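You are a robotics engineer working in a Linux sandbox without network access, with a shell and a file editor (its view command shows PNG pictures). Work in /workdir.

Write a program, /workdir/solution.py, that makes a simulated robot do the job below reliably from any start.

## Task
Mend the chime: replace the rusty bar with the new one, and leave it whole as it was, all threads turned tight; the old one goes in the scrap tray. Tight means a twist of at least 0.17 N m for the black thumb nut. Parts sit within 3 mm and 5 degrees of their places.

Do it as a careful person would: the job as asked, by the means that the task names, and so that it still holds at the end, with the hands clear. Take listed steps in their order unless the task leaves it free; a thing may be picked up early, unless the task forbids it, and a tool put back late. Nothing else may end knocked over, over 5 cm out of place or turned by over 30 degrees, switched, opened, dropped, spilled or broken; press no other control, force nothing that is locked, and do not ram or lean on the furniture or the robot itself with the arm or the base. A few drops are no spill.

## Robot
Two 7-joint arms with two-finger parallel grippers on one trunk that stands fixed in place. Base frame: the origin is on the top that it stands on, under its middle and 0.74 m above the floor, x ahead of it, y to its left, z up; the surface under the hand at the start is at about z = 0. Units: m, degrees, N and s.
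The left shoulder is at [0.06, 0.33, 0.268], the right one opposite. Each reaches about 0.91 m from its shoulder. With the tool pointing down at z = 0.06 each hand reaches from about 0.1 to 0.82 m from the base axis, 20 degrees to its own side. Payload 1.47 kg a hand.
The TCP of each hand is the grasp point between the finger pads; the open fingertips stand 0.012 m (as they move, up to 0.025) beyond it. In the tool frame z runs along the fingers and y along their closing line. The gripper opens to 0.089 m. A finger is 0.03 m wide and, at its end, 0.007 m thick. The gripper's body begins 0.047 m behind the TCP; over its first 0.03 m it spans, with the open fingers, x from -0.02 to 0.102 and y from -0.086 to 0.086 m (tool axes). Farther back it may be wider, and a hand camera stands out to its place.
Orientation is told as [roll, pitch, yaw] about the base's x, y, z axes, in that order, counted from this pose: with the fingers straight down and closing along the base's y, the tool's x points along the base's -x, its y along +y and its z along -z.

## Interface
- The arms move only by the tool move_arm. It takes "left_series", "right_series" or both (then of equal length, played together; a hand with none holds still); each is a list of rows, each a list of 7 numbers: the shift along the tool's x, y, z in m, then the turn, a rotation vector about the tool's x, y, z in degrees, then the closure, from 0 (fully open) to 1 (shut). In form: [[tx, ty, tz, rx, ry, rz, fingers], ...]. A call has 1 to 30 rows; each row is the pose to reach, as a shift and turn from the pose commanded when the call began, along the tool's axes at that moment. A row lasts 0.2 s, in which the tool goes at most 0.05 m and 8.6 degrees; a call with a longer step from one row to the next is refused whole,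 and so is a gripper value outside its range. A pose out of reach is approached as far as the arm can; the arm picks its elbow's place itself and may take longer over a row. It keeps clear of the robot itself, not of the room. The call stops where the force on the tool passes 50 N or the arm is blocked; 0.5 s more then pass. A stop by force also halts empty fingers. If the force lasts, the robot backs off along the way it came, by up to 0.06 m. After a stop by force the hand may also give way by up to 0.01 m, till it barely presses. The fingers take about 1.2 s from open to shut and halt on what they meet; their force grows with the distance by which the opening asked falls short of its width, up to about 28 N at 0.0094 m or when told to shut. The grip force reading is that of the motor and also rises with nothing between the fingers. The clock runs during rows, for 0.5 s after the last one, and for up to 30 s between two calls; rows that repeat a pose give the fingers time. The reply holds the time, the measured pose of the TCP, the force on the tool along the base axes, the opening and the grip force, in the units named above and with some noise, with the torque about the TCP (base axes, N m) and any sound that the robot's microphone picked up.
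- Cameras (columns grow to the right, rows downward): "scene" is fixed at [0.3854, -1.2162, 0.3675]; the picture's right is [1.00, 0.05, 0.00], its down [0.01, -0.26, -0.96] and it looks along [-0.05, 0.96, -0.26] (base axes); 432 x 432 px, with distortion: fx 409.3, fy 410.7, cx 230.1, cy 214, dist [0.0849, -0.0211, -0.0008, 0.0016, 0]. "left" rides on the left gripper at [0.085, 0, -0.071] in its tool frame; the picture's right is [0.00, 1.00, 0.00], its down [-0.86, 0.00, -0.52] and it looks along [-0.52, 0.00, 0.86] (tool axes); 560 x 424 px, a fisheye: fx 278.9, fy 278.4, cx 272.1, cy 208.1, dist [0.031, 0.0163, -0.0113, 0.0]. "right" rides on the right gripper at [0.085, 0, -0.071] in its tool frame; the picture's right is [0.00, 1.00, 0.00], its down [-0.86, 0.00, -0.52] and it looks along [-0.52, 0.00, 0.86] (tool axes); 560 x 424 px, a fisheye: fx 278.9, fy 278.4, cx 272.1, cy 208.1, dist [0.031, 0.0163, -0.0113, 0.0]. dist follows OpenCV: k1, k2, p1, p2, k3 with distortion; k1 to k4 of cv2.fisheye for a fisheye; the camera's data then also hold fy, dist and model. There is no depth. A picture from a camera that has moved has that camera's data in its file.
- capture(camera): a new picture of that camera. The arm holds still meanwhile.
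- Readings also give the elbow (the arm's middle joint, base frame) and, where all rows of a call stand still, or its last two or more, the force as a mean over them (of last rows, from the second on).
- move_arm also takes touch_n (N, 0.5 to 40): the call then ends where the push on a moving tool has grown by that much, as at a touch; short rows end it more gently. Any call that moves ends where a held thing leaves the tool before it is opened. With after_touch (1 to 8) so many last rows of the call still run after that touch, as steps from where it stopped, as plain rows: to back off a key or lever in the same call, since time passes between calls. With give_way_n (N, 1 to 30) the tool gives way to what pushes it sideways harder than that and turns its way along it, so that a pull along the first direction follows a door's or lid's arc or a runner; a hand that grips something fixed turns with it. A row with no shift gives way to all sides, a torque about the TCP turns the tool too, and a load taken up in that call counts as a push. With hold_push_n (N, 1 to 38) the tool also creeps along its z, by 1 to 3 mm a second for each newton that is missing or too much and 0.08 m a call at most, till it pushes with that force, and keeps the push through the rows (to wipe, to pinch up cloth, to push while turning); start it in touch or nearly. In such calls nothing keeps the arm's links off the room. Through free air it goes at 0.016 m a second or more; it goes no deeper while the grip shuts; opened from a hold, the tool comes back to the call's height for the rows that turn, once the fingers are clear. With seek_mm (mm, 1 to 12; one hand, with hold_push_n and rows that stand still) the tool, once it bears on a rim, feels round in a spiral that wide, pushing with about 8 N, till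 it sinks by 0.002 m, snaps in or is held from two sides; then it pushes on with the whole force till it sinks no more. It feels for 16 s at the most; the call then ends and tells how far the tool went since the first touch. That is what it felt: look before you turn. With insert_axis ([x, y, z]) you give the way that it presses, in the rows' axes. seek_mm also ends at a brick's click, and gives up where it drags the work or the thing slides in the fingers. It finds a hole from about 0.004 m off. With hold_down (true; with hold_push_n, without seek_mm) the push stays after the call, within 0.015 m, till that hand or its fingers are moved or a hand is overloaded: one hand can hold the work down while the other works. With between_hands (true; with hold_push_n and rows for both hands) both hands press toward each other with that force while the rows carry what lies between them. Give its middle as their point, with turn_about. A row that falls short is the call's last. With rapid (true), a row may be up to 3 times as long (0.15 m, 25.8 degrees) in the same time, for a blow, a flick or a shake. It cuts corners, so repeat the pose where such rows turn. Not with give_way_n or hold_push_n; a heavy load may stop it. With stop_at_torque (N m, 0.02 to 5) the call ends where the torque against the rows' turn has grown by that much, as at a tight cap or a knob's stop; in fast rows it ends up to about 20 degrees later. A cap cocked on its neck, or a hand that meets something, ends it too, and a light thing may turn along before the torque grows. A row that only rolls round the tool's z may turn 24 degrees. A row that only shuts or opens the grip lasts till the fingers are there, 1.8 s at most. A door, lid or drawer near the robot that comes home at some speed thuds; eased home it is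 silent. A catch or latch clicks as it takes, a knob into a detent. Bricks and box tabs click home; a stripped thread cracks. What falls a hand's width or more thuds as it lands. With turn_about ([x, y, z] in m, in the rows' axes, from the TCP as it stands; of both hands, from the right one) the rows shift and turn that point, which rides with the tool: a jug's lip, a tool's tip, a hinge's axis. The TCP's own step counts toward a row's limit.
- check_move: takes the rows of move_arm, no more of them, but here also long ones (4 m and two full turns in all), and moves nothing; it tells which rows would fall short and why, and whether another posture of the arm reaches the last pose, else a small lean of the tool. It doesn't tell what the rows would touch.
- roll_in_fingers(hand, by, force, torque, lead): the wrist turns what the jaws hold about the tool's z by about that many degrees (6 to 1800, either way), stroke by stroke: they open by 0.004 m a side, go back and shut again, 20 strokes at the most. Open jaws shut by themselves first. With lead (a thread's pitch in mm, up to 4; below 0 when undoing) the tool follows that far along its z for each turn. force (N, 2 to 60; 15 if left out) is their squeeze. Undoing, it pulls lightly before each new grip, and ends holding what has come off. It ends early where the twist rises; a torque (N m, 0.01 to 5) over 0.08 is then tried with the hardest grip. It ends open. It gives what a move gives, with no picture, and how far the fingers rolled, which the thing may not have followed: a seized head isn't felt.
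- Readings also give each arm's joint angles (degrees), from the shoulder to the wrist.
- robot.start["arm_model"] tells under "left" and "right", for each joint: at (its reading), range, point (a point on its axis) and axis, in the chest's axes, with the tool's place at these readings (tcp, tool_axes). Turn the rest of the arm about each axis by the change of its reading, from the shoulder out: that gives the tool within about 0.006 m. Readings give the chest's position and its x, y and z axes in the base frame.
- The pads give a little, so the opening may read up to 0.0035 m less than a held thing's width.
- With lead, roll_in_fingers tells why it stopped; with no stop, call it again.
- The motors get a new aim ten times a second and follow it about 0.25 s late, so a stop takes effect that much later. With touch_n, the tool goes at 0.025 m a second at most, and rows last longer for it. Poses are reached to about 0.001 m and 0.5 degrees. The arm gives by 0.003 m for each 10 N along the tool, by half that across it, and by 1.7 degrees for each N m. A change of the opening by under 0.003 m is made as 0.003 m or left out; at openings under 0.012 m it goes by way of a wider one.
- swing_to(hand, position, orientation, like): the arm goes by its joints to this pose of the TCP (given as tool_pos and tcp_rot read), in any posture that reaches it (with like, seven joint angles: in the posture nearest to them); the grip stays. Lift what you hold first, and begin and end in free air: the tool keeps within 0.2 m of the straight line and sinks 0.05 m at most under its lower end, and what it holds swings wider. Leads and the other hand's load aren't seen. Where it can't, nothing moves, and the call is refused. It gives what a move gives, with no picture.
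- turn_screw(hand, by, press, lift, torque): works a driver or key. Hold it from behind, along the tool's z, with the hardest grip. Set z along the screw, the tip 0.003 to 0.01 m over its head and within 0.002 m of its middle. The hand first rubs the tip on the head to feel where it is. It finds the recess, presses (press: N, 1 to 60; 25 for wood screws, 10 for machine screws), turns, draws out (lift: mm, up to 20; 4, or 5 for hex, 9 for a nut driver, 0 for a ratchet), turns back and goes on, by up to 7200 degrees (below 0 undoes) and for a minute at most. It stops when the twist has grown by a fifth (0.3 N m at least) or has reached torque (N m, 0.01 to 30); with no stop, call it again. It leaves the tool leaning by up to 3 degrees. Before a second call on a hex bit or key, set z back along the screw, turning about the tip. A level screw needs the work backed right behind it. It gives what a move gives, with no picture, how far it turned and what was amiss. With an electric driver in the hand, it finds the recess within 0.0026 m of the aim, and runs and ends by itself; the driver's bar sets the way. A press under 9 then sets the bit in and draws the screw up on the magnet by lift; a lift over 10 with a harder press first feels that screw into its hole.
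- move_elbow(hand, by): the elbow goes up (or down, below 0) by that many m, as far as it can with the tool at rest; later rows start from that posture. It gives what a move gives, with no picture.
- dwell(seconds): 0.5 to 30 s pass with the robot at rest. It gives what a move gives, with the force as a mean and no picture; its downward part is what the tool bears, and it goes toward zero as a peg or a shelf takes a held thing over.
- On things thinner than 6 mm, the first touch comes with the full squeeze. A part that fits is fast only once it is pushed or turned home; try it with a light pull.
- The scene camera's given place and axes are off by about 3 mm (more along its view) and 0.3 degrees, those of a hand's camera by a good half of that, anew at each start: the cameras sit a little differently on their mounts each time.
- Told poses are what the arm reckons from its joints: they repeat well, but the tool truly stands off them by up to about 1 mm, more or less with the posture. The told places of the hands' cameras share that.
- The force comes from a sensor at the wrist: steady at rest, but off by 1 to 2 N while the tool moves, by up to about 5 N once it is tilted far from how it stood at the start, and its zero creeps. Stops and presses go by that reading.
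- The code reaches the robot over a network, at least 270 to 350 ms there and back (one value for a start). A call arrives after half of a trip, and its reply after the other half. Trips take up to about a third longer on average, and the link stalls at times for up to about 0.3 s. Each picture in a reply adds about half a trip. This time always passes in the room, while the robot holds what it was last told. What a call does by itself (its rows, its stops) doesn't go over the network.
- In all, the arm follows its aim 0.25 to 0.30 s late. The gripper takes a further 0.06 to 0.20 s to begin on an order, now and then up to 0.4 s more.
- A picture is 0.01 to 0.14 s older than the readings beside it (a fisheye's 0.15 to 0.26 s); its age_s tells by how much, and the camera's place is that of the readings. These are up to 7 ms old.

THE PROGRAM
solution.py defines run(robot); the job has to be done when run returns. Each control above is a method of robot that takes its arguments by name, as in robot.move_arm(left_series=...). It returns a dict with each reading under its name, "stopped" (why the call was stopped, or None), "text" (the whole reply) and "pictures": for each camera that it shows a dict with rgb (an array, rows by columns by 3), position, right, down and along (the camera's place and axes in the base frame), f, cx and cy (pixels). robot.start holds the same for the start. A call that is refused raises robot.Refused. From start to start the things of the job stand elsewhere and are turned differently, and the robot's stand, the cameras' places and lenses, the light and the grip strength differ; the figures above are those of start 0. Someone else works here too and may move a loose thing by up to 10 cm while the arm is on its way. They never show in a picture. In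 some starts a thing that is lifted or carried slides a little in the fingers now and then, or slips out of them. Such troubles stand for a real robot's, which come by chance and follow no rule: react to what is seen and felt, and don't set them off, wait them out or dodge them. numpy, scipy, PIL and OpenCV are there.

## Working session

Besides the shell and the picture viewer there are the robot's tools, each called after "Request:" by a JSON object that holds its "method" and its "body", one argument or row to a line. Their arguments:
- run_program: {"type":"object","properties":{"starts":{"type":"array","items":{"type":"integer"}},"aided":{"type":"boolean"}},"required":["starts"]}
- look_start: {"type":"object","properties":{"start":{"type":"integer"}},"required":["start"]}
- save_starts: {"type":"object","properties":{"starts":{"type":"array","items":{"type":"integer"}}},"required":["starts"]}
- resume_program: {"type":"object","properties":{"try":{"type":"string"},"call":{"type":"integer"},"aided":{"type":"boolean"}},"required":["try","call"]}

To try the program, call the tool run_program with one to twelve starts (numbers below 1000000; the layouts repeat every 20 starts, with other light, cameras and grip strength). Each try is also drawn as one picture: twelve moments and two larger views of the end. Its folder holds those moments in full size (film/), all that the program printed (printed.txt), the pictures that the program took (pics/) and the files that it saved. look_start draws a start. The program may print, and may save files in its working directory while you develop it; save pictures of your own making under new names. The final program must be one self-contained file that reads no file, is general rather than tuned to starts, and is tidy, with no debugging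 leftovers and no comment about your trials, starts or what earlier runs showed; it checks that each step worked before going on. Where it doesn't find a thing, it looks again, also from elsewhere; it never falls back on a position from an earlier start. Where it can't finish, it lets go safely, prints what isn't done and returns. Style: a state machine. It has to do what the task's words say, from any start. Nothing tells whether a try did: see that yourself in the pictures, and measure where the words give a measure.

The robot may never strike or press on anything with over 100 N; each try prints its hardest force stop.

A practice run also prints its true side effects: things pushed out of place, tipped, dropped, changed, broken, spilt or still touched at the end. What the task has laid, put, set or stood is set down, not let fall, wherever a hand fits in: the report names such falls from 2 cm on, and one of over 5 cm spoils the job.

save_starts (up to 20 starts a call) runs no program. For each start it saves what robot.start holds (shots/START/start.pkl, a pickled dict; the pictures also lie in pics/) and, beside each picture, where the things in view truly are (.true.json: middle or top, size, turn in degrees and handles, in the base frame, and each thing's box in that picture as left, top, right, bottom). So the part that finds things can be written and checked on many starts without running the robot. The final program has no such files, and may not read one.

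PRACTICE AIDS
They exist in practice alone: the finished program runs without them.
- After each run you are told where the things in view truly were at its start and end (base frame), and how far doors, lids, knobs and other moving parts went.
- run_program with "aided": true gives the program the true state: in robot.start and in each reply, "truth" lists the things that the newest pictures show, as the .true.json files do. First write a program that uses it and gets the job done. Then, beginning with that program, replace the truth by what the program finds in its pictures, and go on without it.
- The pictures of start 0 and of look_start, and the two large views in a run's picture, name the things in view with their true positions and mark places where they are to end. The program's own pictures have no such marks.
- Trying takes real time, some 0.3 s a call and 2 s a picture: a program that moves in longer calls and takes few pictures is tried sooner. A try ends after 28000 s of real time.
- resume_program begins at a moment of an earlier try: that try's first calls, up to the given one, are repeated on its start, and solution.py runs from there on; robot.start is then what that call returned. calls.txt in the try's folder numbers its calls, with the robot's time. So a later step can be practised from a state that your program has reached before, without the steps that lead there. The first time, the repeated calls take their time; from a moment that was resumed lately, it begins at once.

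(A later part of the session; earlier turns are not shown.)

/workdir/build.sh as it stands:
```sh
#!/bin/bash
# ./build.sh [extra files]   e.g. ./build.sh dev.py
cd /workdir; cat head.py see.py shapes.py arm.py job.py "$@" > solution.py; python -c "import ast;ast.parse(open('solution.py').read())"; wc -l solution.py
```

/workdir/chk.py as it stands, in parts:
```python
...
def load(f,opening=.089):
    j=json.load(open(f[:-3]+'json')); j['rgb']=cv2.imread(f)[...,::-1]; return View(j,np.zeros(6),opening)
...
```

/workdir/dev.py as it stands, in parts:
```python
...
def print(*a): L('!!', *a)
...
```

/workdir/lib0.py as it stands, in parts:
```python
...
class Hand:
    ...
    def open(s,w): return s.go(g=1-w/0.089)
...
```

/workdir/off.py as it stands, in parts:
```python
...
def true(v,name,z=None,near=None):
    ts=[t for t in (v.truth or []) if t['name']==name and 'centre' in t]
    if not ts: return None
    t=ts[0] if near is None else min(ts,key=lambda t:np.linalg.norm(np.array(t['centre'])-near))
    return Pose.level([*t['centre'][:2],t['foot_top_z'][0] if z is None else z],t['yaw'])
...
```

View /workdir/runs/051_start427/film.png

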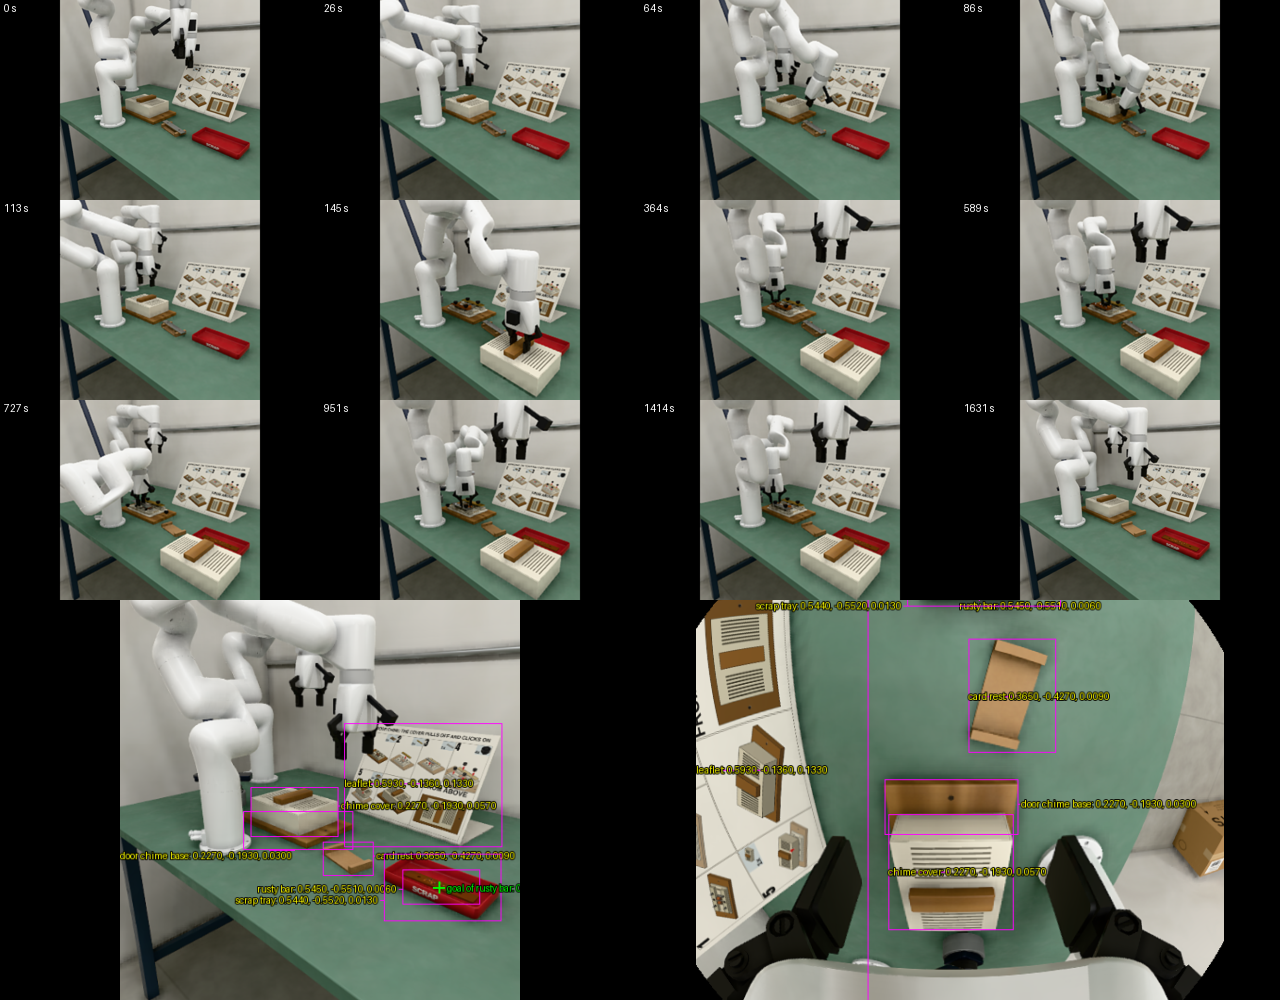

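```bash
cd /workdir; python - <<'E'
import cv2,numpy as np
ims=[]
for n in (297,330,335,343,346,356,363,372,383,397):
    im=cv2.imread(f'runs/051_start427/pics/{n}_left.png')[170:370,172:372]
    im=cv2.resize(im,None,fx=1.6,fy=1.6,interpolation=cv2.INTER_CUBIC); im=np.clip(255*(im/255.)**.6,0,255).astype(np.uint8)
    cv2.putText(im,str(n),(5,20),0,.7,(0,255,255),2); ims.append(im)
cv2.imwrite('m427.png',np.vstack([np.hstack(ims[:5]),np.hstack(ims[5:])]))
E
python - <<'E'
import glob,json
L=[l.split() for l in open('/workdir/runs/051_start427/calls.txt')]
fs=sorted(glob.glob('/workdir/runs/051_start427/pics/*.png'),key=lambda f:int(f.split('/')[-1].split('_')[0]))
fs=[f for f in fs if not f.split('/')[-1].startswith('000')]
caps=[l for l in L if l[3]=='capture']
print(len(fs),len(caps))
name={c[0]:f.split('/')[-1][:3] for c,f in zip(caps,fs)}
a=[k for k,v in name.items() if v=='330'][0]; b=[k for k,v in name.items() if v=='399'][0]
prev=None
for l in L[int(a)-1:int(b)]:
    t=float(l[1]); print(l[0], l[3][:8], '%.1f'%(t-prev) if prev else '', name.get(l[0],''), end=' | '); prev=t
E
```

```text
131 131
290 capture  330 | 291 move_arm 2.7  | 292 move_elb 1.3  | 293 move_arm 2.0  | 294 capture 0.3 335 | 295 move_arm 4.8  | 296 capture 0.3 337 | 297 move_arm 1.6  | 298 move_arm 1.3  | 299 move_arm 1.3  | 300 move_arm 1.3  | 301 move_arm 1.7  | 302 capture 0.3 343 | 303 move_arm 2.5  | 304 move_arm 1.5  | 305 capture 0.4 346 | 306 move_arm 4.4  | 307 move_arm 2.0  | 308 move_arm 2.9  | 309 move_elb 1.4  | 310 move_arm 4.3  | 311 move_arm 1.4  | 312 move_arm 1.2  | 313 move_arm 1.3  | 314 move_arm 1.4  | 315 capture 0.3 356 | 316 move_arm 1.5  | 317 move_arm 1.4  | 318 move_arm 1.3  | 319 capture 0.3 360 | 320 move_arm 2.3  | 321 move_arm 1.6  | 322 capture 0.5 363 | 323 move_arm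 3.1  | 324 move_arm 1.5  | 325 move_arm 1.3  | 326 move_arm 4.2  | 327 move_arm 1.3  | 328 move_elb 1.3  | 329 move_arm 2.5  | 330 capture 0.4 372 | 331 move_arm 4.5  | 332 capture 0.5 374 | 333 move_arm 1.6  | 334 move_arm 1.3  | 335 move_arm 1.3  | 336 move_arm 1.3  | 337 move_arm 1.8  | 338 capture 0.5 380 | 339 move_arm 2.0  | 340 move_arm 1.4  | 341 capture 0.4 383 | 342 move_arm 4.2  | 343 move_arm 3.0  | 344 move_arm 1.1  | 345 move_arm 2.9  | 346 move_arm 1.3  | 347 move_arm 4.9  | 348 move_arm 1.5  | 349 move_arm 1.5  | 350 move_arm 2.1  | 351 move_arm 1.3  | 352 move_arm 1.9  | 353 move_arm 2.1  | 354 capture 0.4 397 | 355 move_arm 2.5  | 356 capture 0.4 399 | 
```

View /workdir/m427.png

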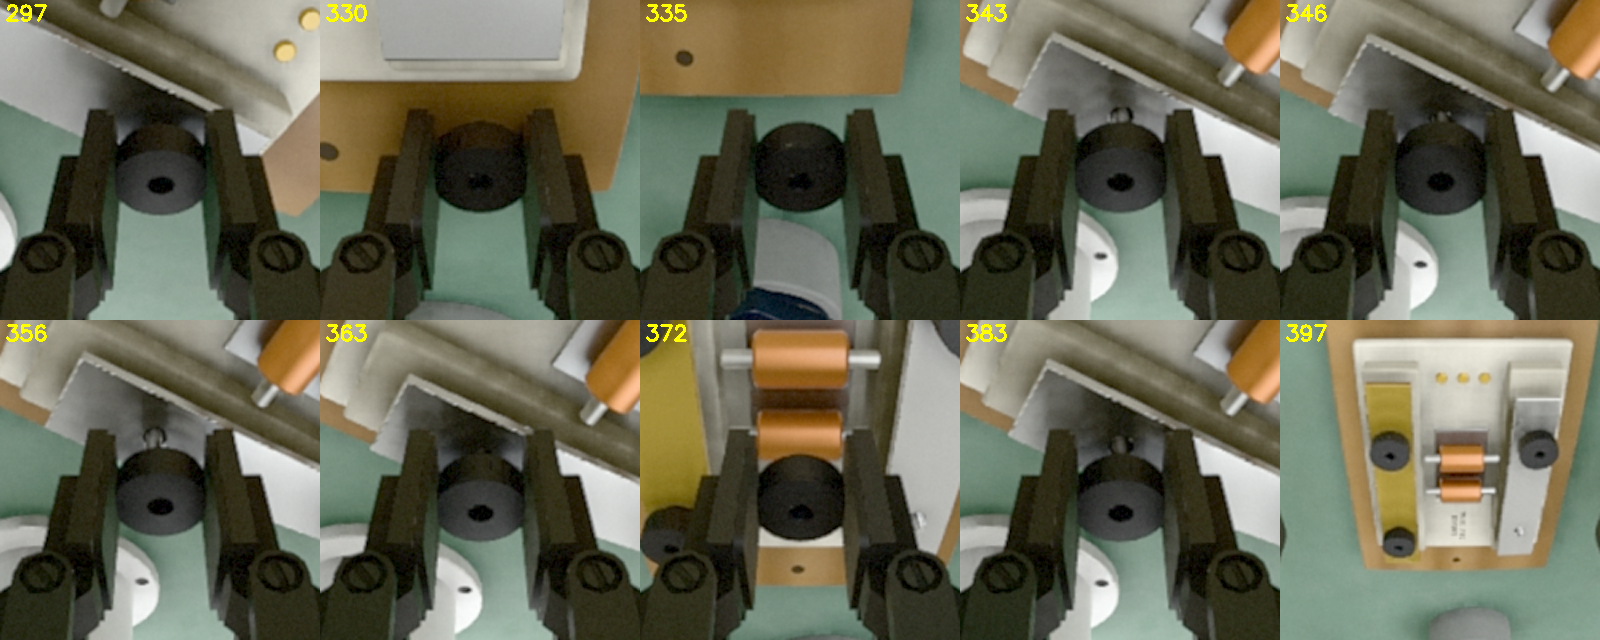

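```bash
cd /workdir; python - <<'E'
L=[l.split() for l in open('/workdir/runs/051_start427/calls.txt')]
prev=None
for l in L:
    t=float(l[1])
    if int(l[0])>=385 or l[3].startswith('roll'): print(l[0], {'move_arm':'m','capture':'C'}.get(l[3],l[3][:6]), '%.1f'%(t-prev), end=' | ')
    prev=t
E
echo; grep -h "hold_push_n" runs/041_start107/log.txt runs/038_start7/log.txt runs/027_start7/log.txt | cut -c1-200; ./build.sh dev.py
```

```text
104 roll_i 62.5 | 105 roll_i 75.6 | 106 roll_i 44.9 | 126 roll_i 71.9 | 127 roll_i 76.2 | 128 roll_i 45.3 | 272 roll_i 65.2 | 273 roll_i 62.3 | 274 roll_i 23.4 | 385 m 3.5 | 386 C 0.3 | 387 m 2.9 | 388 m 1.4 | 389 C 0.4 | 390 m 1.7 | 391 m 2.0 | 392 C 0.5 | 393 m 1.7 | 394 m 1.3 | 395 C 0.3 | 396 m 2.2 | 397 m 1.5 | 398 C 0.3 | 399 m 1.6 | 400 m 3.6 | 401 C 0.4 | 402 m 1.9 | 403 C 0.4 | 404 m 2.7 | 405 move_e 1.3 | 406 m 2.0 | 407 C 0.3 | 408 m 4.8 | 409 C 0.4 | 410 m 1.7 | 411 C 0.5 | 412 m 2.5 | 413 m 1.4 | 414 C 0.4 | 415 m 4.2 | 416 m 2.1 | 417 m 1.8 | 418 m 1.6 | 419 m 1.5 | 420 m 2.5 | 421 m 1.5 | 422 C 0.4 | 423 m 1.6 | 424 m 1.3 | 425 roll_i 61.3 | 426 roll_i 60.2 | 427 roll_i 68.9 | 428 roll_i 34.9 | 429 m 3.0 | 430 m 1.5 | 431 m 1.1 | 432 m 1.5 | 433 C 0.5 | 434 m 1.6 | 435 m 2.4 | 436 m 1.7 | 437 C 0.4 | 438 m 1.6 | 439 m 1.3 | 440 m 1.4 | 441 m 1.3 | 442 m 1.3 | 443 m 1.6 | 444 m 1.1 | 445 m 1.2 | 446 m 1.1 | 447 m 1.1 | 448 m 1.1 | 449 m 1.0 | 450 m 1.2 | 451 m 1.5 | 452 m 1.6 | 453 m 1.5 | 454 m 1.5 | 455 C 0.4 | 456 m 1.8 | 457 m 1.7 | 458 m 1.1 | 459 m 1.3 | 460 m 1.0 | 461 m 1.2 | 462 m 1.3 | 463 m 1.5 | 464 m 1.8 | 465 m 1.5 | 466 C 0.4 | 467 m 1.8 | 468 m 1.4 | 469 m 1.5 | 470 m 1.2 | 471 m 1.2 | 472 m 1.3 | 473 m 1.2 | 474 m 1.3 | 475 m 1.1 | 476 m 1.1 | 477 m 1.5 | 478 m 1.6 | 479 m 1.5 | 480 m 1.5 | 481 C 0.4 |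 482 m 1.5 | 483 m 1.3 | 484 m 1.3 | 485 m 1.7 | 486 m 1.2 | 487 m 1.1 | 488 m 1.1 | 489 m 1.1 | 490 m 1.1 | 491 m 1.3 | 492 m 1.1 | 493 m 1.3 | 494 m 1.5 | 495 m 1.3 | 496 m 1.9 | 497 m 3.1 | 498 m 1.3 | 499 swing_ 3.0 | 500 m 3.3 | 501 m 2.2 | 502 m 2.6 | 503 C 0.3 | 504 m 3.3 | 505 m 1.9 | 506 m 3.1 | 507 C 0.4 | 508 m 1.8 | 509 m 1.5 | 510 C 0.4 | 511 m 1.5 | 512 m 2.5 | 513 C 0.4 | 514 m 2.2 | 515 C 0.3 | 516 m 2.6 | 517 m 1.8 | 518 C 0.4 | 519 m 4.7 | 520 m 1.9 | 521 C 0.4 | 522 m 3.8 | 523 C 0.5 | 524 m 1.5 | 525 m 1.3 | 526 m 1.4 | 527 m 3.9 | 528 C 0.5 | 529 m 3.6 | 530 m 1.4 | 531 C 0.3 | 532 m 3.1 | 533 m 2.5 | 534 m 2.5 | 535 m 2.6 | 536 m 3.0 | 537 m 1.8 | 538 C 0.6 | 539 m 1.3 | 540 m 1.6 | 541 m 1.3 | 542 C 0.4 | 543 m 3.5 | 544 m 1.2 | 545 m 1.3 | 
  * 135 r 242.3 [ -1.0  -0.5 104.7] F [-2.9, -3.9, 8.5] Mz 0.0 w 0.04 J [13, -51, 31, 174, 29, 56, -27] {'hold_push_n': 10}
  * 136 r 244.9 [ -1.2  -0.5 104.6] F [-2.3, -5.2, 12.9] Mz 0.02 w 0.04 J [13, -51, 31, 174, 29, 56, -27] {'hold_push_n': 16}
  * 137 r 247.4 [ -1.2  -0.3 104.6] F [-4.5, -8.1, 20.7] Mz -0.01 w 0.04 J [13, -51, 31, 174, 29, 56, -27] {'hold_push_n': 22}
  * 138 r 249.9 [ -1.5   1.7 103.3] F [-4.5, -6.6, 23.9] Mz 0.0 w 0.04 J [14, -51, 31, 174, 29, 55, -27] {'hold_push_n': 28} heard: snap
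  * 363 l 945.7 [ 44.9 -46.1  85.5] F [-0.5, 4.0, 5.1] Mz 0.03 w 0.0248 J [58, 38, 19, 88, -14, 55, 37] {'hold_push_n': 4}
  * 406 l 1169.0 [-45.1 -46.1  85.3] F [0.2, 1.9, 2.5] Mz 0.02 w 0.0241 J [59, 24, 21, 111, -12, 46, 42] {'hold_push_n': 4}
  * 543 r 1549.8 [  0.1  -0.6 117.1] F [-3.7, -3.2, 7.8] Mz 0.0 w 0.0401 J [10, -54, 33, 172, 30, 60, -29] {'hold_push_n': 10}
  * 544 r 1552.3 [  0.1  -0.5 117.1] F [-3.7, -5.6, 14.9] Mz 0.0 w 0.0401 J [10, -54, 33, 172, 30, 60, -29] {'hold_push_n': 16}
  * 545 r 1554.8 [  0.4  -0.2 115.8] F [-6.3, -7.3, 20.7] Mz -0.15 w 0.0401 J [10, -54, 33, 172, 30, 60, -29] {'hold_push_n': 22} heard: snap
  * 282 l 830.0 [-45.2 -46.2  85.2] F [0.7, 0.2, 4.8] Mz 0.02 w 0.0241 J [57, 24, 23, 111, -13, 46, 42] {'hold_push_n': 4}
  * 342 l 1104.4 [ 45.0 -45.9  85.4] F [-1.7, 3.2, 3.4] Mz 0.02 w 0.0248 J [57, 38, 21, 89, -15, 55, 38] {'hold_push_n': 4}
  * 471 r 1436.7 [  0.6  -0.6 114.0] F [-4.5, -3.0, 10.3] Mz 0.0 w 0.0401 J [0, -60, 44, 172, 41, 66, -38] {'hold_push_n': 10}
  * 472 r 1439.2 [  0.8  -0.5 114.0] F [-6.4, -2.2, 14.8] Mz 0.0 w 0.0401 J [1, -60, 43, 172, 41, 65, -38] {'hold_push_n': 16}
  * 473 r 1441.7 [  0.6   0.5 112.7] F [-7.8, -5.8, 20.9] Mz 0.27 w 0.0401 J [2, -59, 43, 172, 40, 64, -37] {'hold_push_n': 22} heard: snap
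1495 solution.py
```

Request:
{"method": "run_program", "body": {
  "starts": [427]
}}

```text
start 427: the program ran to its end; ended at 1411 s after 447 calls; force stops 0; side effects: none; picture: runs/052_start427/film.png
truly, at the start (base frame, m): new bar middle [0.365, -0.427, 0.019], turned -59.0 degrees; chime cover middle [0.226, -0.198, 0.057], turned -45.0 degrees; scrap tray top [0.544, -0.552, 0.004], turned -45.0 degrees; leaflet middle [0.593, -0.136, 0.133], turned -49.0 degrees; card rest middle [0.365, -0.427, 0.009], turned -59.0 degrees; door chime base middle [0.226, -0.198, 0.03], turned -45.0 degrees; scrap tray middle [0.544, -0.552, 0.013], turned -45.0 degrees
truly, at the end (base frame, m): brass tone bar middle [0.261, -0.163, 0.052], turned -45.0 degrees; new bar middle [0.195, -0.227, 0.052], turned -46.0 degrees; black thumb nut middle [0.227, -0.259, 0.062], turned -19.0 degrees; black thumb nut middle [0.229, -0.131, 0.062], turned -59.0 degrees; black thumb nut middle [0.293, -0.195, 0.062], turned -64.0 degrees; chime cover middle [0.228, -0.195, 0.057], turned -46.0 degrees; rusty bar middle [0.545, -0.551, 0.006], turned -45.0 degrees; scrap tray top [0.544, -0.552, 0.004], turned -45.0 degrees; card rest middle [0.365, -0.427, 0.009], turned -59.0 degrees; door chime base middle [0.228, -0.195, 0.03], turned -45.0 degrees; leaflet middle [0.593, -0.136, 0.133], turned -49.0 degrees; scrap tray middle [0.544, -0.552, 0.013], turned -45.0 degrees
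```

```bash
cd /workdir; ./build.sh; cmp solution.py vers/v8.py && echo clean; grep -E "'lead'|hold_push_n|move_elbow|!!" runs/052_start427/log.txt | cut -c1-230; awk '/^== close_cover/{f=1} f' runs/052_start427/log.txt | grep -E '^  [.*]' | tail -14 | cut -c1-200;  awk '/^== start_nut/{f=1} /^== run_nut/{f=0} f' runs/052_start427/log.txt | grep -E "^  \*|lowered" | cut -c1-190
```

```text
1386 solution.py
clean
  * 103 l 257.2 [-45.3 -44.6  83.5] F [-0.4, 0.0, 0.1] Mz 0.0 w 0.0376 J [96, 24, -19, 111, 12, 46, 175] {'by': -1800, 'lead': -1.0} fingers rolled: -990.0 strokes: 7
  * 104 l 322.9 [-44.7 -45.2  84.6] F [0.1, -0.2, 0.4] Mz 0.0 w 0.0376 J [82, 23, -4, 111, 3, 45, 161] {'by': -1800, 'lead': -1.0} fingers rolled: -520.0 strokes: 6
  * 105 l 390.3 [-44.3 -44.8  91.7] F [0.1, 0.0, 0.1] Mz 0.0 w 0.0249 J [98, 23, -21, 111, 12, 46, 175] {'by': -1800, 'lead': -1.0} fingers rolled: -740.0 strokes: 6 stopped: it has come off its thread and is still held
  * 126 l 484.9 [ 45.4 -44.9  84.0] F [0.0, 0.0, -0.1] Mz 0.0 w 0.0376 J [85, 38, -14, 88, 10, 55, 173] {'by': -1800, 'lead': -1.0} fingers rolled: -810.0 strokes: 6
  * 127 l 560.8 [ 45.9 -45.0  86.7] F [0.4, 0.1, -0.1] Mz 0.01 w 0.0376 J [82, 37, -10, 89, 8, 54, 174] {'by': -1800, 'lead': -1.0} fingers rolled: -900.0 strokes: 6
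  * 128 l 606.3 [ 45.6 -45.0  93.5] F [0.2, 0.1, -0.3] Mz 0.0 w 0.0249 J [81, 36, -9, 89, 7, 54, 175] {'by': -1800, 'lead': -1.0} fingers rolled: -540.0 strokes: 4 stopped: it has come off its thread and is still held
  * 273 l 838.1 [ 44.6 -46.4  85.4] F [-0.5, 5.2, 3.6] Mz 0.01 w 0.0249 J [58, 38, 19, 89, -14, 54, 37] {'hold_push_n': 4}
  * 285 l 921.3 [ 44.5 -45.4  82.6] F [0.8, 0.2, 0.4] Mz -0.01 w 0.0372 J [37, 50, 51, 86, -42, 64, -157] {'by': 1800, 'lead': 1.0, 'torque': 0.25} fingers rolled: 1170.0 strokes: 7
  * 286 l 981.8 [ 44.3 -46.4  81.6] F [-0.1, 0.0, 0.5] Mz -0.01 w 0.0363 J [50, 41, 31, 88, -25, 57, -55] {'by': 1800, 'lead': 1.0, 'torque': 0.25} fingers rolled: 719.0 strokes: 6
  * 287 l 1016.3 [ 43.9 -44.9  80.9] F [0.1, -0.1, 0.5] Mz -0.02 w 0.0372 J [77, 37, -4, 89, 2, 54, 127] {'by': 1800, 'lead': 1.0, 'torque': 0.25} fingers rolled: 201.0 strokes: 4 stopped: the twist at the wrist rose to the torque
  * 320 l 1067.2 [-45.4 -46.0  85.0] F [-0.4, 3.0, 2.2] Mz -0.01 w 0.0249 J [62, 24, 18, 111, -10, 45, 41] {'hold_push_n': 4}
  * 331 l 1146.7 [-45.2 -45.6  83.1] F [-0.2, 0.1, 0.7] Mz -0.02 w 0.0376 J [49, 26, 31, 111, -18, 46, 5] {'by': 1800, 'lead': 1.0, 'torque': 0.25} fingers rolled: 1000.0 strokes: 7
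  * 332 l 1208.4 [-45.7 -45.6  80.0] F [-0.1, -0.3, 0.2] Mz -0.02 w 0.0376 J [50, 27, 31, 110, -19, 47, 6] {'by': 1800, 'lead': 1.0, 'torque': 0.25} fingers rolled: 900.0 strokes: 6
  * 333 l 1233.7 [-45.4 -44.9  80.1] F [-0.2, -0.6, 0.8] Mz -0.01 w 0.0372 J [60, 24, 19, 111, -11, 45, 70] {'by': 1800, 'lead': 1.0, 'torque': 0.25} fingers rolled: 134.0 strokes: 3 stopped: the twist at the wrist rose to the tor
  * 434 r 1387.6 [  0.9   1.1 104.9] F [-1.2, -2.5, 8.2] Mz -0.03 w 0.04 J [13, -51, 32, 174, 30, 56, -27] {'hold_push_n': 10}
  * 435 r 1390.2 [  0.9   1.4 104.8] F [-4.9, -6.2, 17.2] Mz -0.03 w 0.04 J [13, -51, 32, 174, 30, 56, -27] {'hold_push_n': 16}
  * 436 r 1392.7 [  0.6   1.6 104.4] F [-4.1, -7.5, 21.3] Mz -0.03 w 0.04 J [13, -51, 32, 174, 30, 55, -27] {'hold_push_n': 22}
  * 437 r 1395.3 [  0.6   2.1 103.6] F [-6.8, -7.1, 26.2] Mz -0.11 w 0.04 J [13, -51, 32, 174, 30, 55, -27] {'hold_push_n': 28} heard: snap
!! The chime is mended.
  * 431 r 1382.8 [  1.0   0.5 104.9] F [0.7, 0.2, 0.4] Mz -0.02 w 0.04 J [13, -51, 32, 174, 30, 56, -27] {'touch_n': 2.5} stopped in row 11 (right hand): TOUCH
  * 432 r 1384.2 [  1.0   0.6 104.9] F [0.5, 0.3, 0.8] Mz -0.03 w 0.04 J [13, -51, 32, 174, 30, 56, -27] {'touch_n': 2.5} stopped in row 2 (right hand): TOUCH
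  * 434 r 1387.6 [  0.9   1.1 104.9] F [-1.2, -2.5, 8.2] Mz -0.03 w 0.04 J [13, -51, 32, 174, 30, 56, -27] {'hold_push_n': 10}
  * 435 r 1390.2 [  0.9   1.4 104.8] F [-4.9, -6.2, 17.2] Mz -0.03 w 0.04 J [13, -51, 32, 174, 30, 56, -27] {'hold_push_n': 16}
  * 436 r 1392.7 [  0.6   1.6 104.4] F [-4.1, -7.5, 21.3] Mz -0.03 w 0.04 J [13, -51, 32, 174, 30, 55, -27] {'hold_push_n': 22}
  * 437 r 1395.3 [  0.6   2.1 103.6] F [-6.8, -7.1, 26.2] Mz -0.11 w 0.04 J [13, -51, 32, 174, 30, 55, -27] {'hold_push_n': 28} heard: snap
  . 438 r 1397.8 [  0.7   1.9 103.6] F [0.2, 0.8, 0.5] Mz -0.03 w 0.0704 J [13, -50, 32, 174, 30, 55, -27] 
  . 439 r 1399.7 [  0.8   0.7 143.3] F [0.3, 0.8, 0.3] Mz -0.04 w 0.0704 J [12, -57, 28, 170, 25, 65, -26] 
  . 441 r 1401.4 [  0.9   1.2 165.5] F [0.2, 0.5, 0.2] Mz -0.03 w 0.0704 J [11, -59, 26, 167, 23, 70, -26] 
  . 442 r 1402.9 [  0.7   0.8 249.9] F [0.4, 0.7, 0.3] Mz -0.04 w 0.0704 J [8, -60, 20, 154, 18, 84, -26] 
  . 443 r 1404.2 [  0.9  -0.4 250.3] F [0.1, 0.8, 0.3] Mz -0.03 w 0.0889 J [8, -59, 20, 154, 17, 84, -27] 
  . 445 r 1408.3 [231.6 -29.2 249.5] F [0.2, 0.7, 0.5] Mz -0.03 w 0.0889 J [-33, -34, 20, 142, 12, 71, 24] 
  . 446 r 1409.4 [231.0 -29.7 249.2] F [0.1, 0.7, 0.5] Mz -0.03 w 0.0889 J [-33, -34, 20, 142, 12, 71, 24] 
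  . 447 r 1410.7 [230.3   0.6 248.9] F [-0.1, 0.8, 0.4] Mz -0.03 w 0.0889 J [-34, -31, 24, 139, 13, 70, 27] 
  * 249 l 801.8 [125.3  32.7  44.4] F [0.2, 0.4, 0.3] Mz 0.0 w 0.0376 J [52, 49, 17, 76, -15, 56, 28] {'touch_n': 4}
  * 253 l 807.0 [125.0  32.5  56.7] F [0.1, 0.3, -0.2] Mz 0.0 w 0.0249 J [52, 48, 17, 76, -15, 57, 28] {'touch_n': 7}
  * 254 l 808.3 [124.9  32.6  56.5] F [0.1, 0.4, -0.2] Mz 0.0 w 0.0249 J [52, 48, 17, 76, -15, 57, 28] {'by': 0.3} left hand out of reach, approached as far as the arm can: row 1
  * 266 l 827.0 [ 45.6 -46.0  92.5] F [0.1, 0.1, 0.2] Mz 0.0 w 0.0249 J [77, 36, -3, 88, 1, 55, 148] {'touch_n': 4}
  * 270 l 831.7 [ 45.0 -46.0  85.9] F [0.2, 0.6, -0.1] Mz 0.0 w 0.0249 J [76, 36, -3, 89, 2, 53, 147] {'touch_n': 2.5} stopped in row 6 (left hand): TOUCH
  * 271 l 833.5 [ 46.0 -46.7  85.7] F [0.3, 0.3, 0.7] Mz 0.0 w 0.0249 J [76, 36, -3, 89, 2, 54, 148] {'touch_n': 2.5} stopped in row 4 (left hand): TOUCH
 lowered [-1.2  0.2 -2.4] 0.1 0.1
  * 273 l 838.1 [ 44.6 -46.4  85.4] F [-0.5, 5.2, 3.6] Mz 0.01 w 0.0249 J [58, 38, 19, 89, -14, 54, 37] {'hold_push_n': 4}
  * 274 l 840.5 [ 44.6 -46.4  85.4] F [0.1, 2.1, -1.2] Mz -0.02 w 0.0244 J [58, 38, 19, 89, -14, 54, 37] {'touch_n': 4} stopped in row 8 (left hand): TOUCH
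  * 275 l 841.8 [ 44.6 -46.5  85.4] F [-0.2, 1.3, -0.7] Mz -0.03 w 0.0244 J [58, 38, 19, 89, -14, 54, 37] {'touch_n': 4} stopped in row 2 (left hand): TOUCH
  * 300 l 1037.4 [-125.8  -47.1   43.9] F [0.3, 0.1, 0.4] Mz -0.02 w 0.0376 J [69, 18, 15, 127, -8, 34, 46] {'touch_n': 4}
  * 304 l 1042.8 [-125.3  -46.7   56.6] F [0.0, -0.1, 0.3] Mz -0.02 w 0.0249 J [68, 17, 15, 127, -7, 36, 45] {'touch_n': 7}
  * 305 l 1044.0 [-125.3  -46.7   56.4] F [0.0, 0.0, 0.3] Mz -0.02 w 0.0249 J [68, 17, 15, 127, -7, 36, 45] {'by': 0.3} left hand out of reach, approached as far as the arm can: row 1
  * 312 l 1055.8 [-45.8 -45.5  92.8] F [-0.2, -0.4, 0.2] Mz -0.02 w 0.0249 J [81, 22, -2, 110, 1, 47, 153] {'touch_n': 4}
  * 317 l 1061.3 [-45.7 -45.4  85.4] F [0.1, -0.7, 0.7] Mz -0.01 w 0.0249 J [81, 23, -2, 111, 1, 45, 153] {'touch_n': 2.5} stopped in row 7 (left hand): TOUCH
  * 318 l 1062.7 [-45.7 -45.4  85.4] F [0.1, -0.9, 0.5] Mz -0.01 w 0.0249 J [81, 23, -2, 111, 1, 45, 153] {'touch_n': 2.5} stopped in row 3 (left hand): TOUCH
 lowered [-0.6 -0.0 -2.0] 0.4 0.2
  * 320 l 1067.2 [-45.4 -46.0  85.0] F [-0.4, 3.0, 2.2] Mz -0.01 w 0.0249 J [62, 24, 18, 111, -10, 45, 41] {'hold_push_n': 4}
  * 321 l 1069.4 [-45.4 -46.0  85.0] F [-0.3, 0.8, -0.4] Mz -0.03 w 0.0249 J [62, 24, 18, 111, -10, 45, 41] {'touch_n': 4} stopped in row 6 (left hand): TOUCH
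  * 322 l 1071.3 [-45.3 -46.3  85.0] F [-0.3, 0.8, -1.2] Mz -0.01 w 0.0249 J [62, 24, 18, 111, -10, 45, 41] {'touch_n': 4} stopped in row 5 (left hand): TOUCH
```

```bash
cd /workdir; f=$(ls shots/0/pics/*.true.json | head -1); python - <<'E'
import json,glob
seen=set()
for f in glob.glob('/workdir/shots/0/pics/*.true.json'):
    j=json.load(open(f))
    for t in (j if isinstance(j,list) else j.get('things',j)):
        s=json.dumps({k:v for k,v in t.items() if k!='box'})
        if s not in seen: seen.add(s); print(s[:260])
E
```

```text
{"name": "new bar", "centre": [0.353, -0.463, 0.019], "size": [0.152, 0.028, 0.004], "yaw": -66.0, "tilt": 0, "foot_top_z": [0.017, 0.022]}
{"name": "chime cover", "centre": [0.226, -0.198, 0.057], "size": [0.209, 0.151, 0.078], "yaw": -45.0, "tilt": 0, "foot_top_z": [0.018, 0.096]}
{"name": "scrap tray", "top": [0.544, -0.552, 0.004], "size": [0.19, 0.1], "yaw": -45.0}
{"name": "leaflet", "centre": [0.509, -0.138, 0.133], "size": [0.42, 0.193, 0.265], "yaw": -46.0, "tilt": 0, "foot_top_z": [0.0, 0.265]}
{"name": "card rest", "centre": [0.353, -0.463, 0.009], "size": [0.12, 0.06, 0.017], "yaw": -66.0, "tilt": 0, "foot_top_z": [0.0, 0.017]}
{"name": "scrap tray", "centre": [0.544, -0.552, 0.013], "size": [0.2, 0.11, 0.025], "yaw": -45.0, "tilt": 0, "foot_top_z": [0.0, 0.025]}
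{"name": "door chime base", "centre": [0.226, -0.198, 0.03], "size": [0.3, 0.18, 0.061], "yaw": -45.0, "tilt": 0, "foot_top_z": [0.0, 0.061]}
```

```bash
cd /workdir; cmp solution.py vers/v8.py && echo clean
```

```text
clean
```

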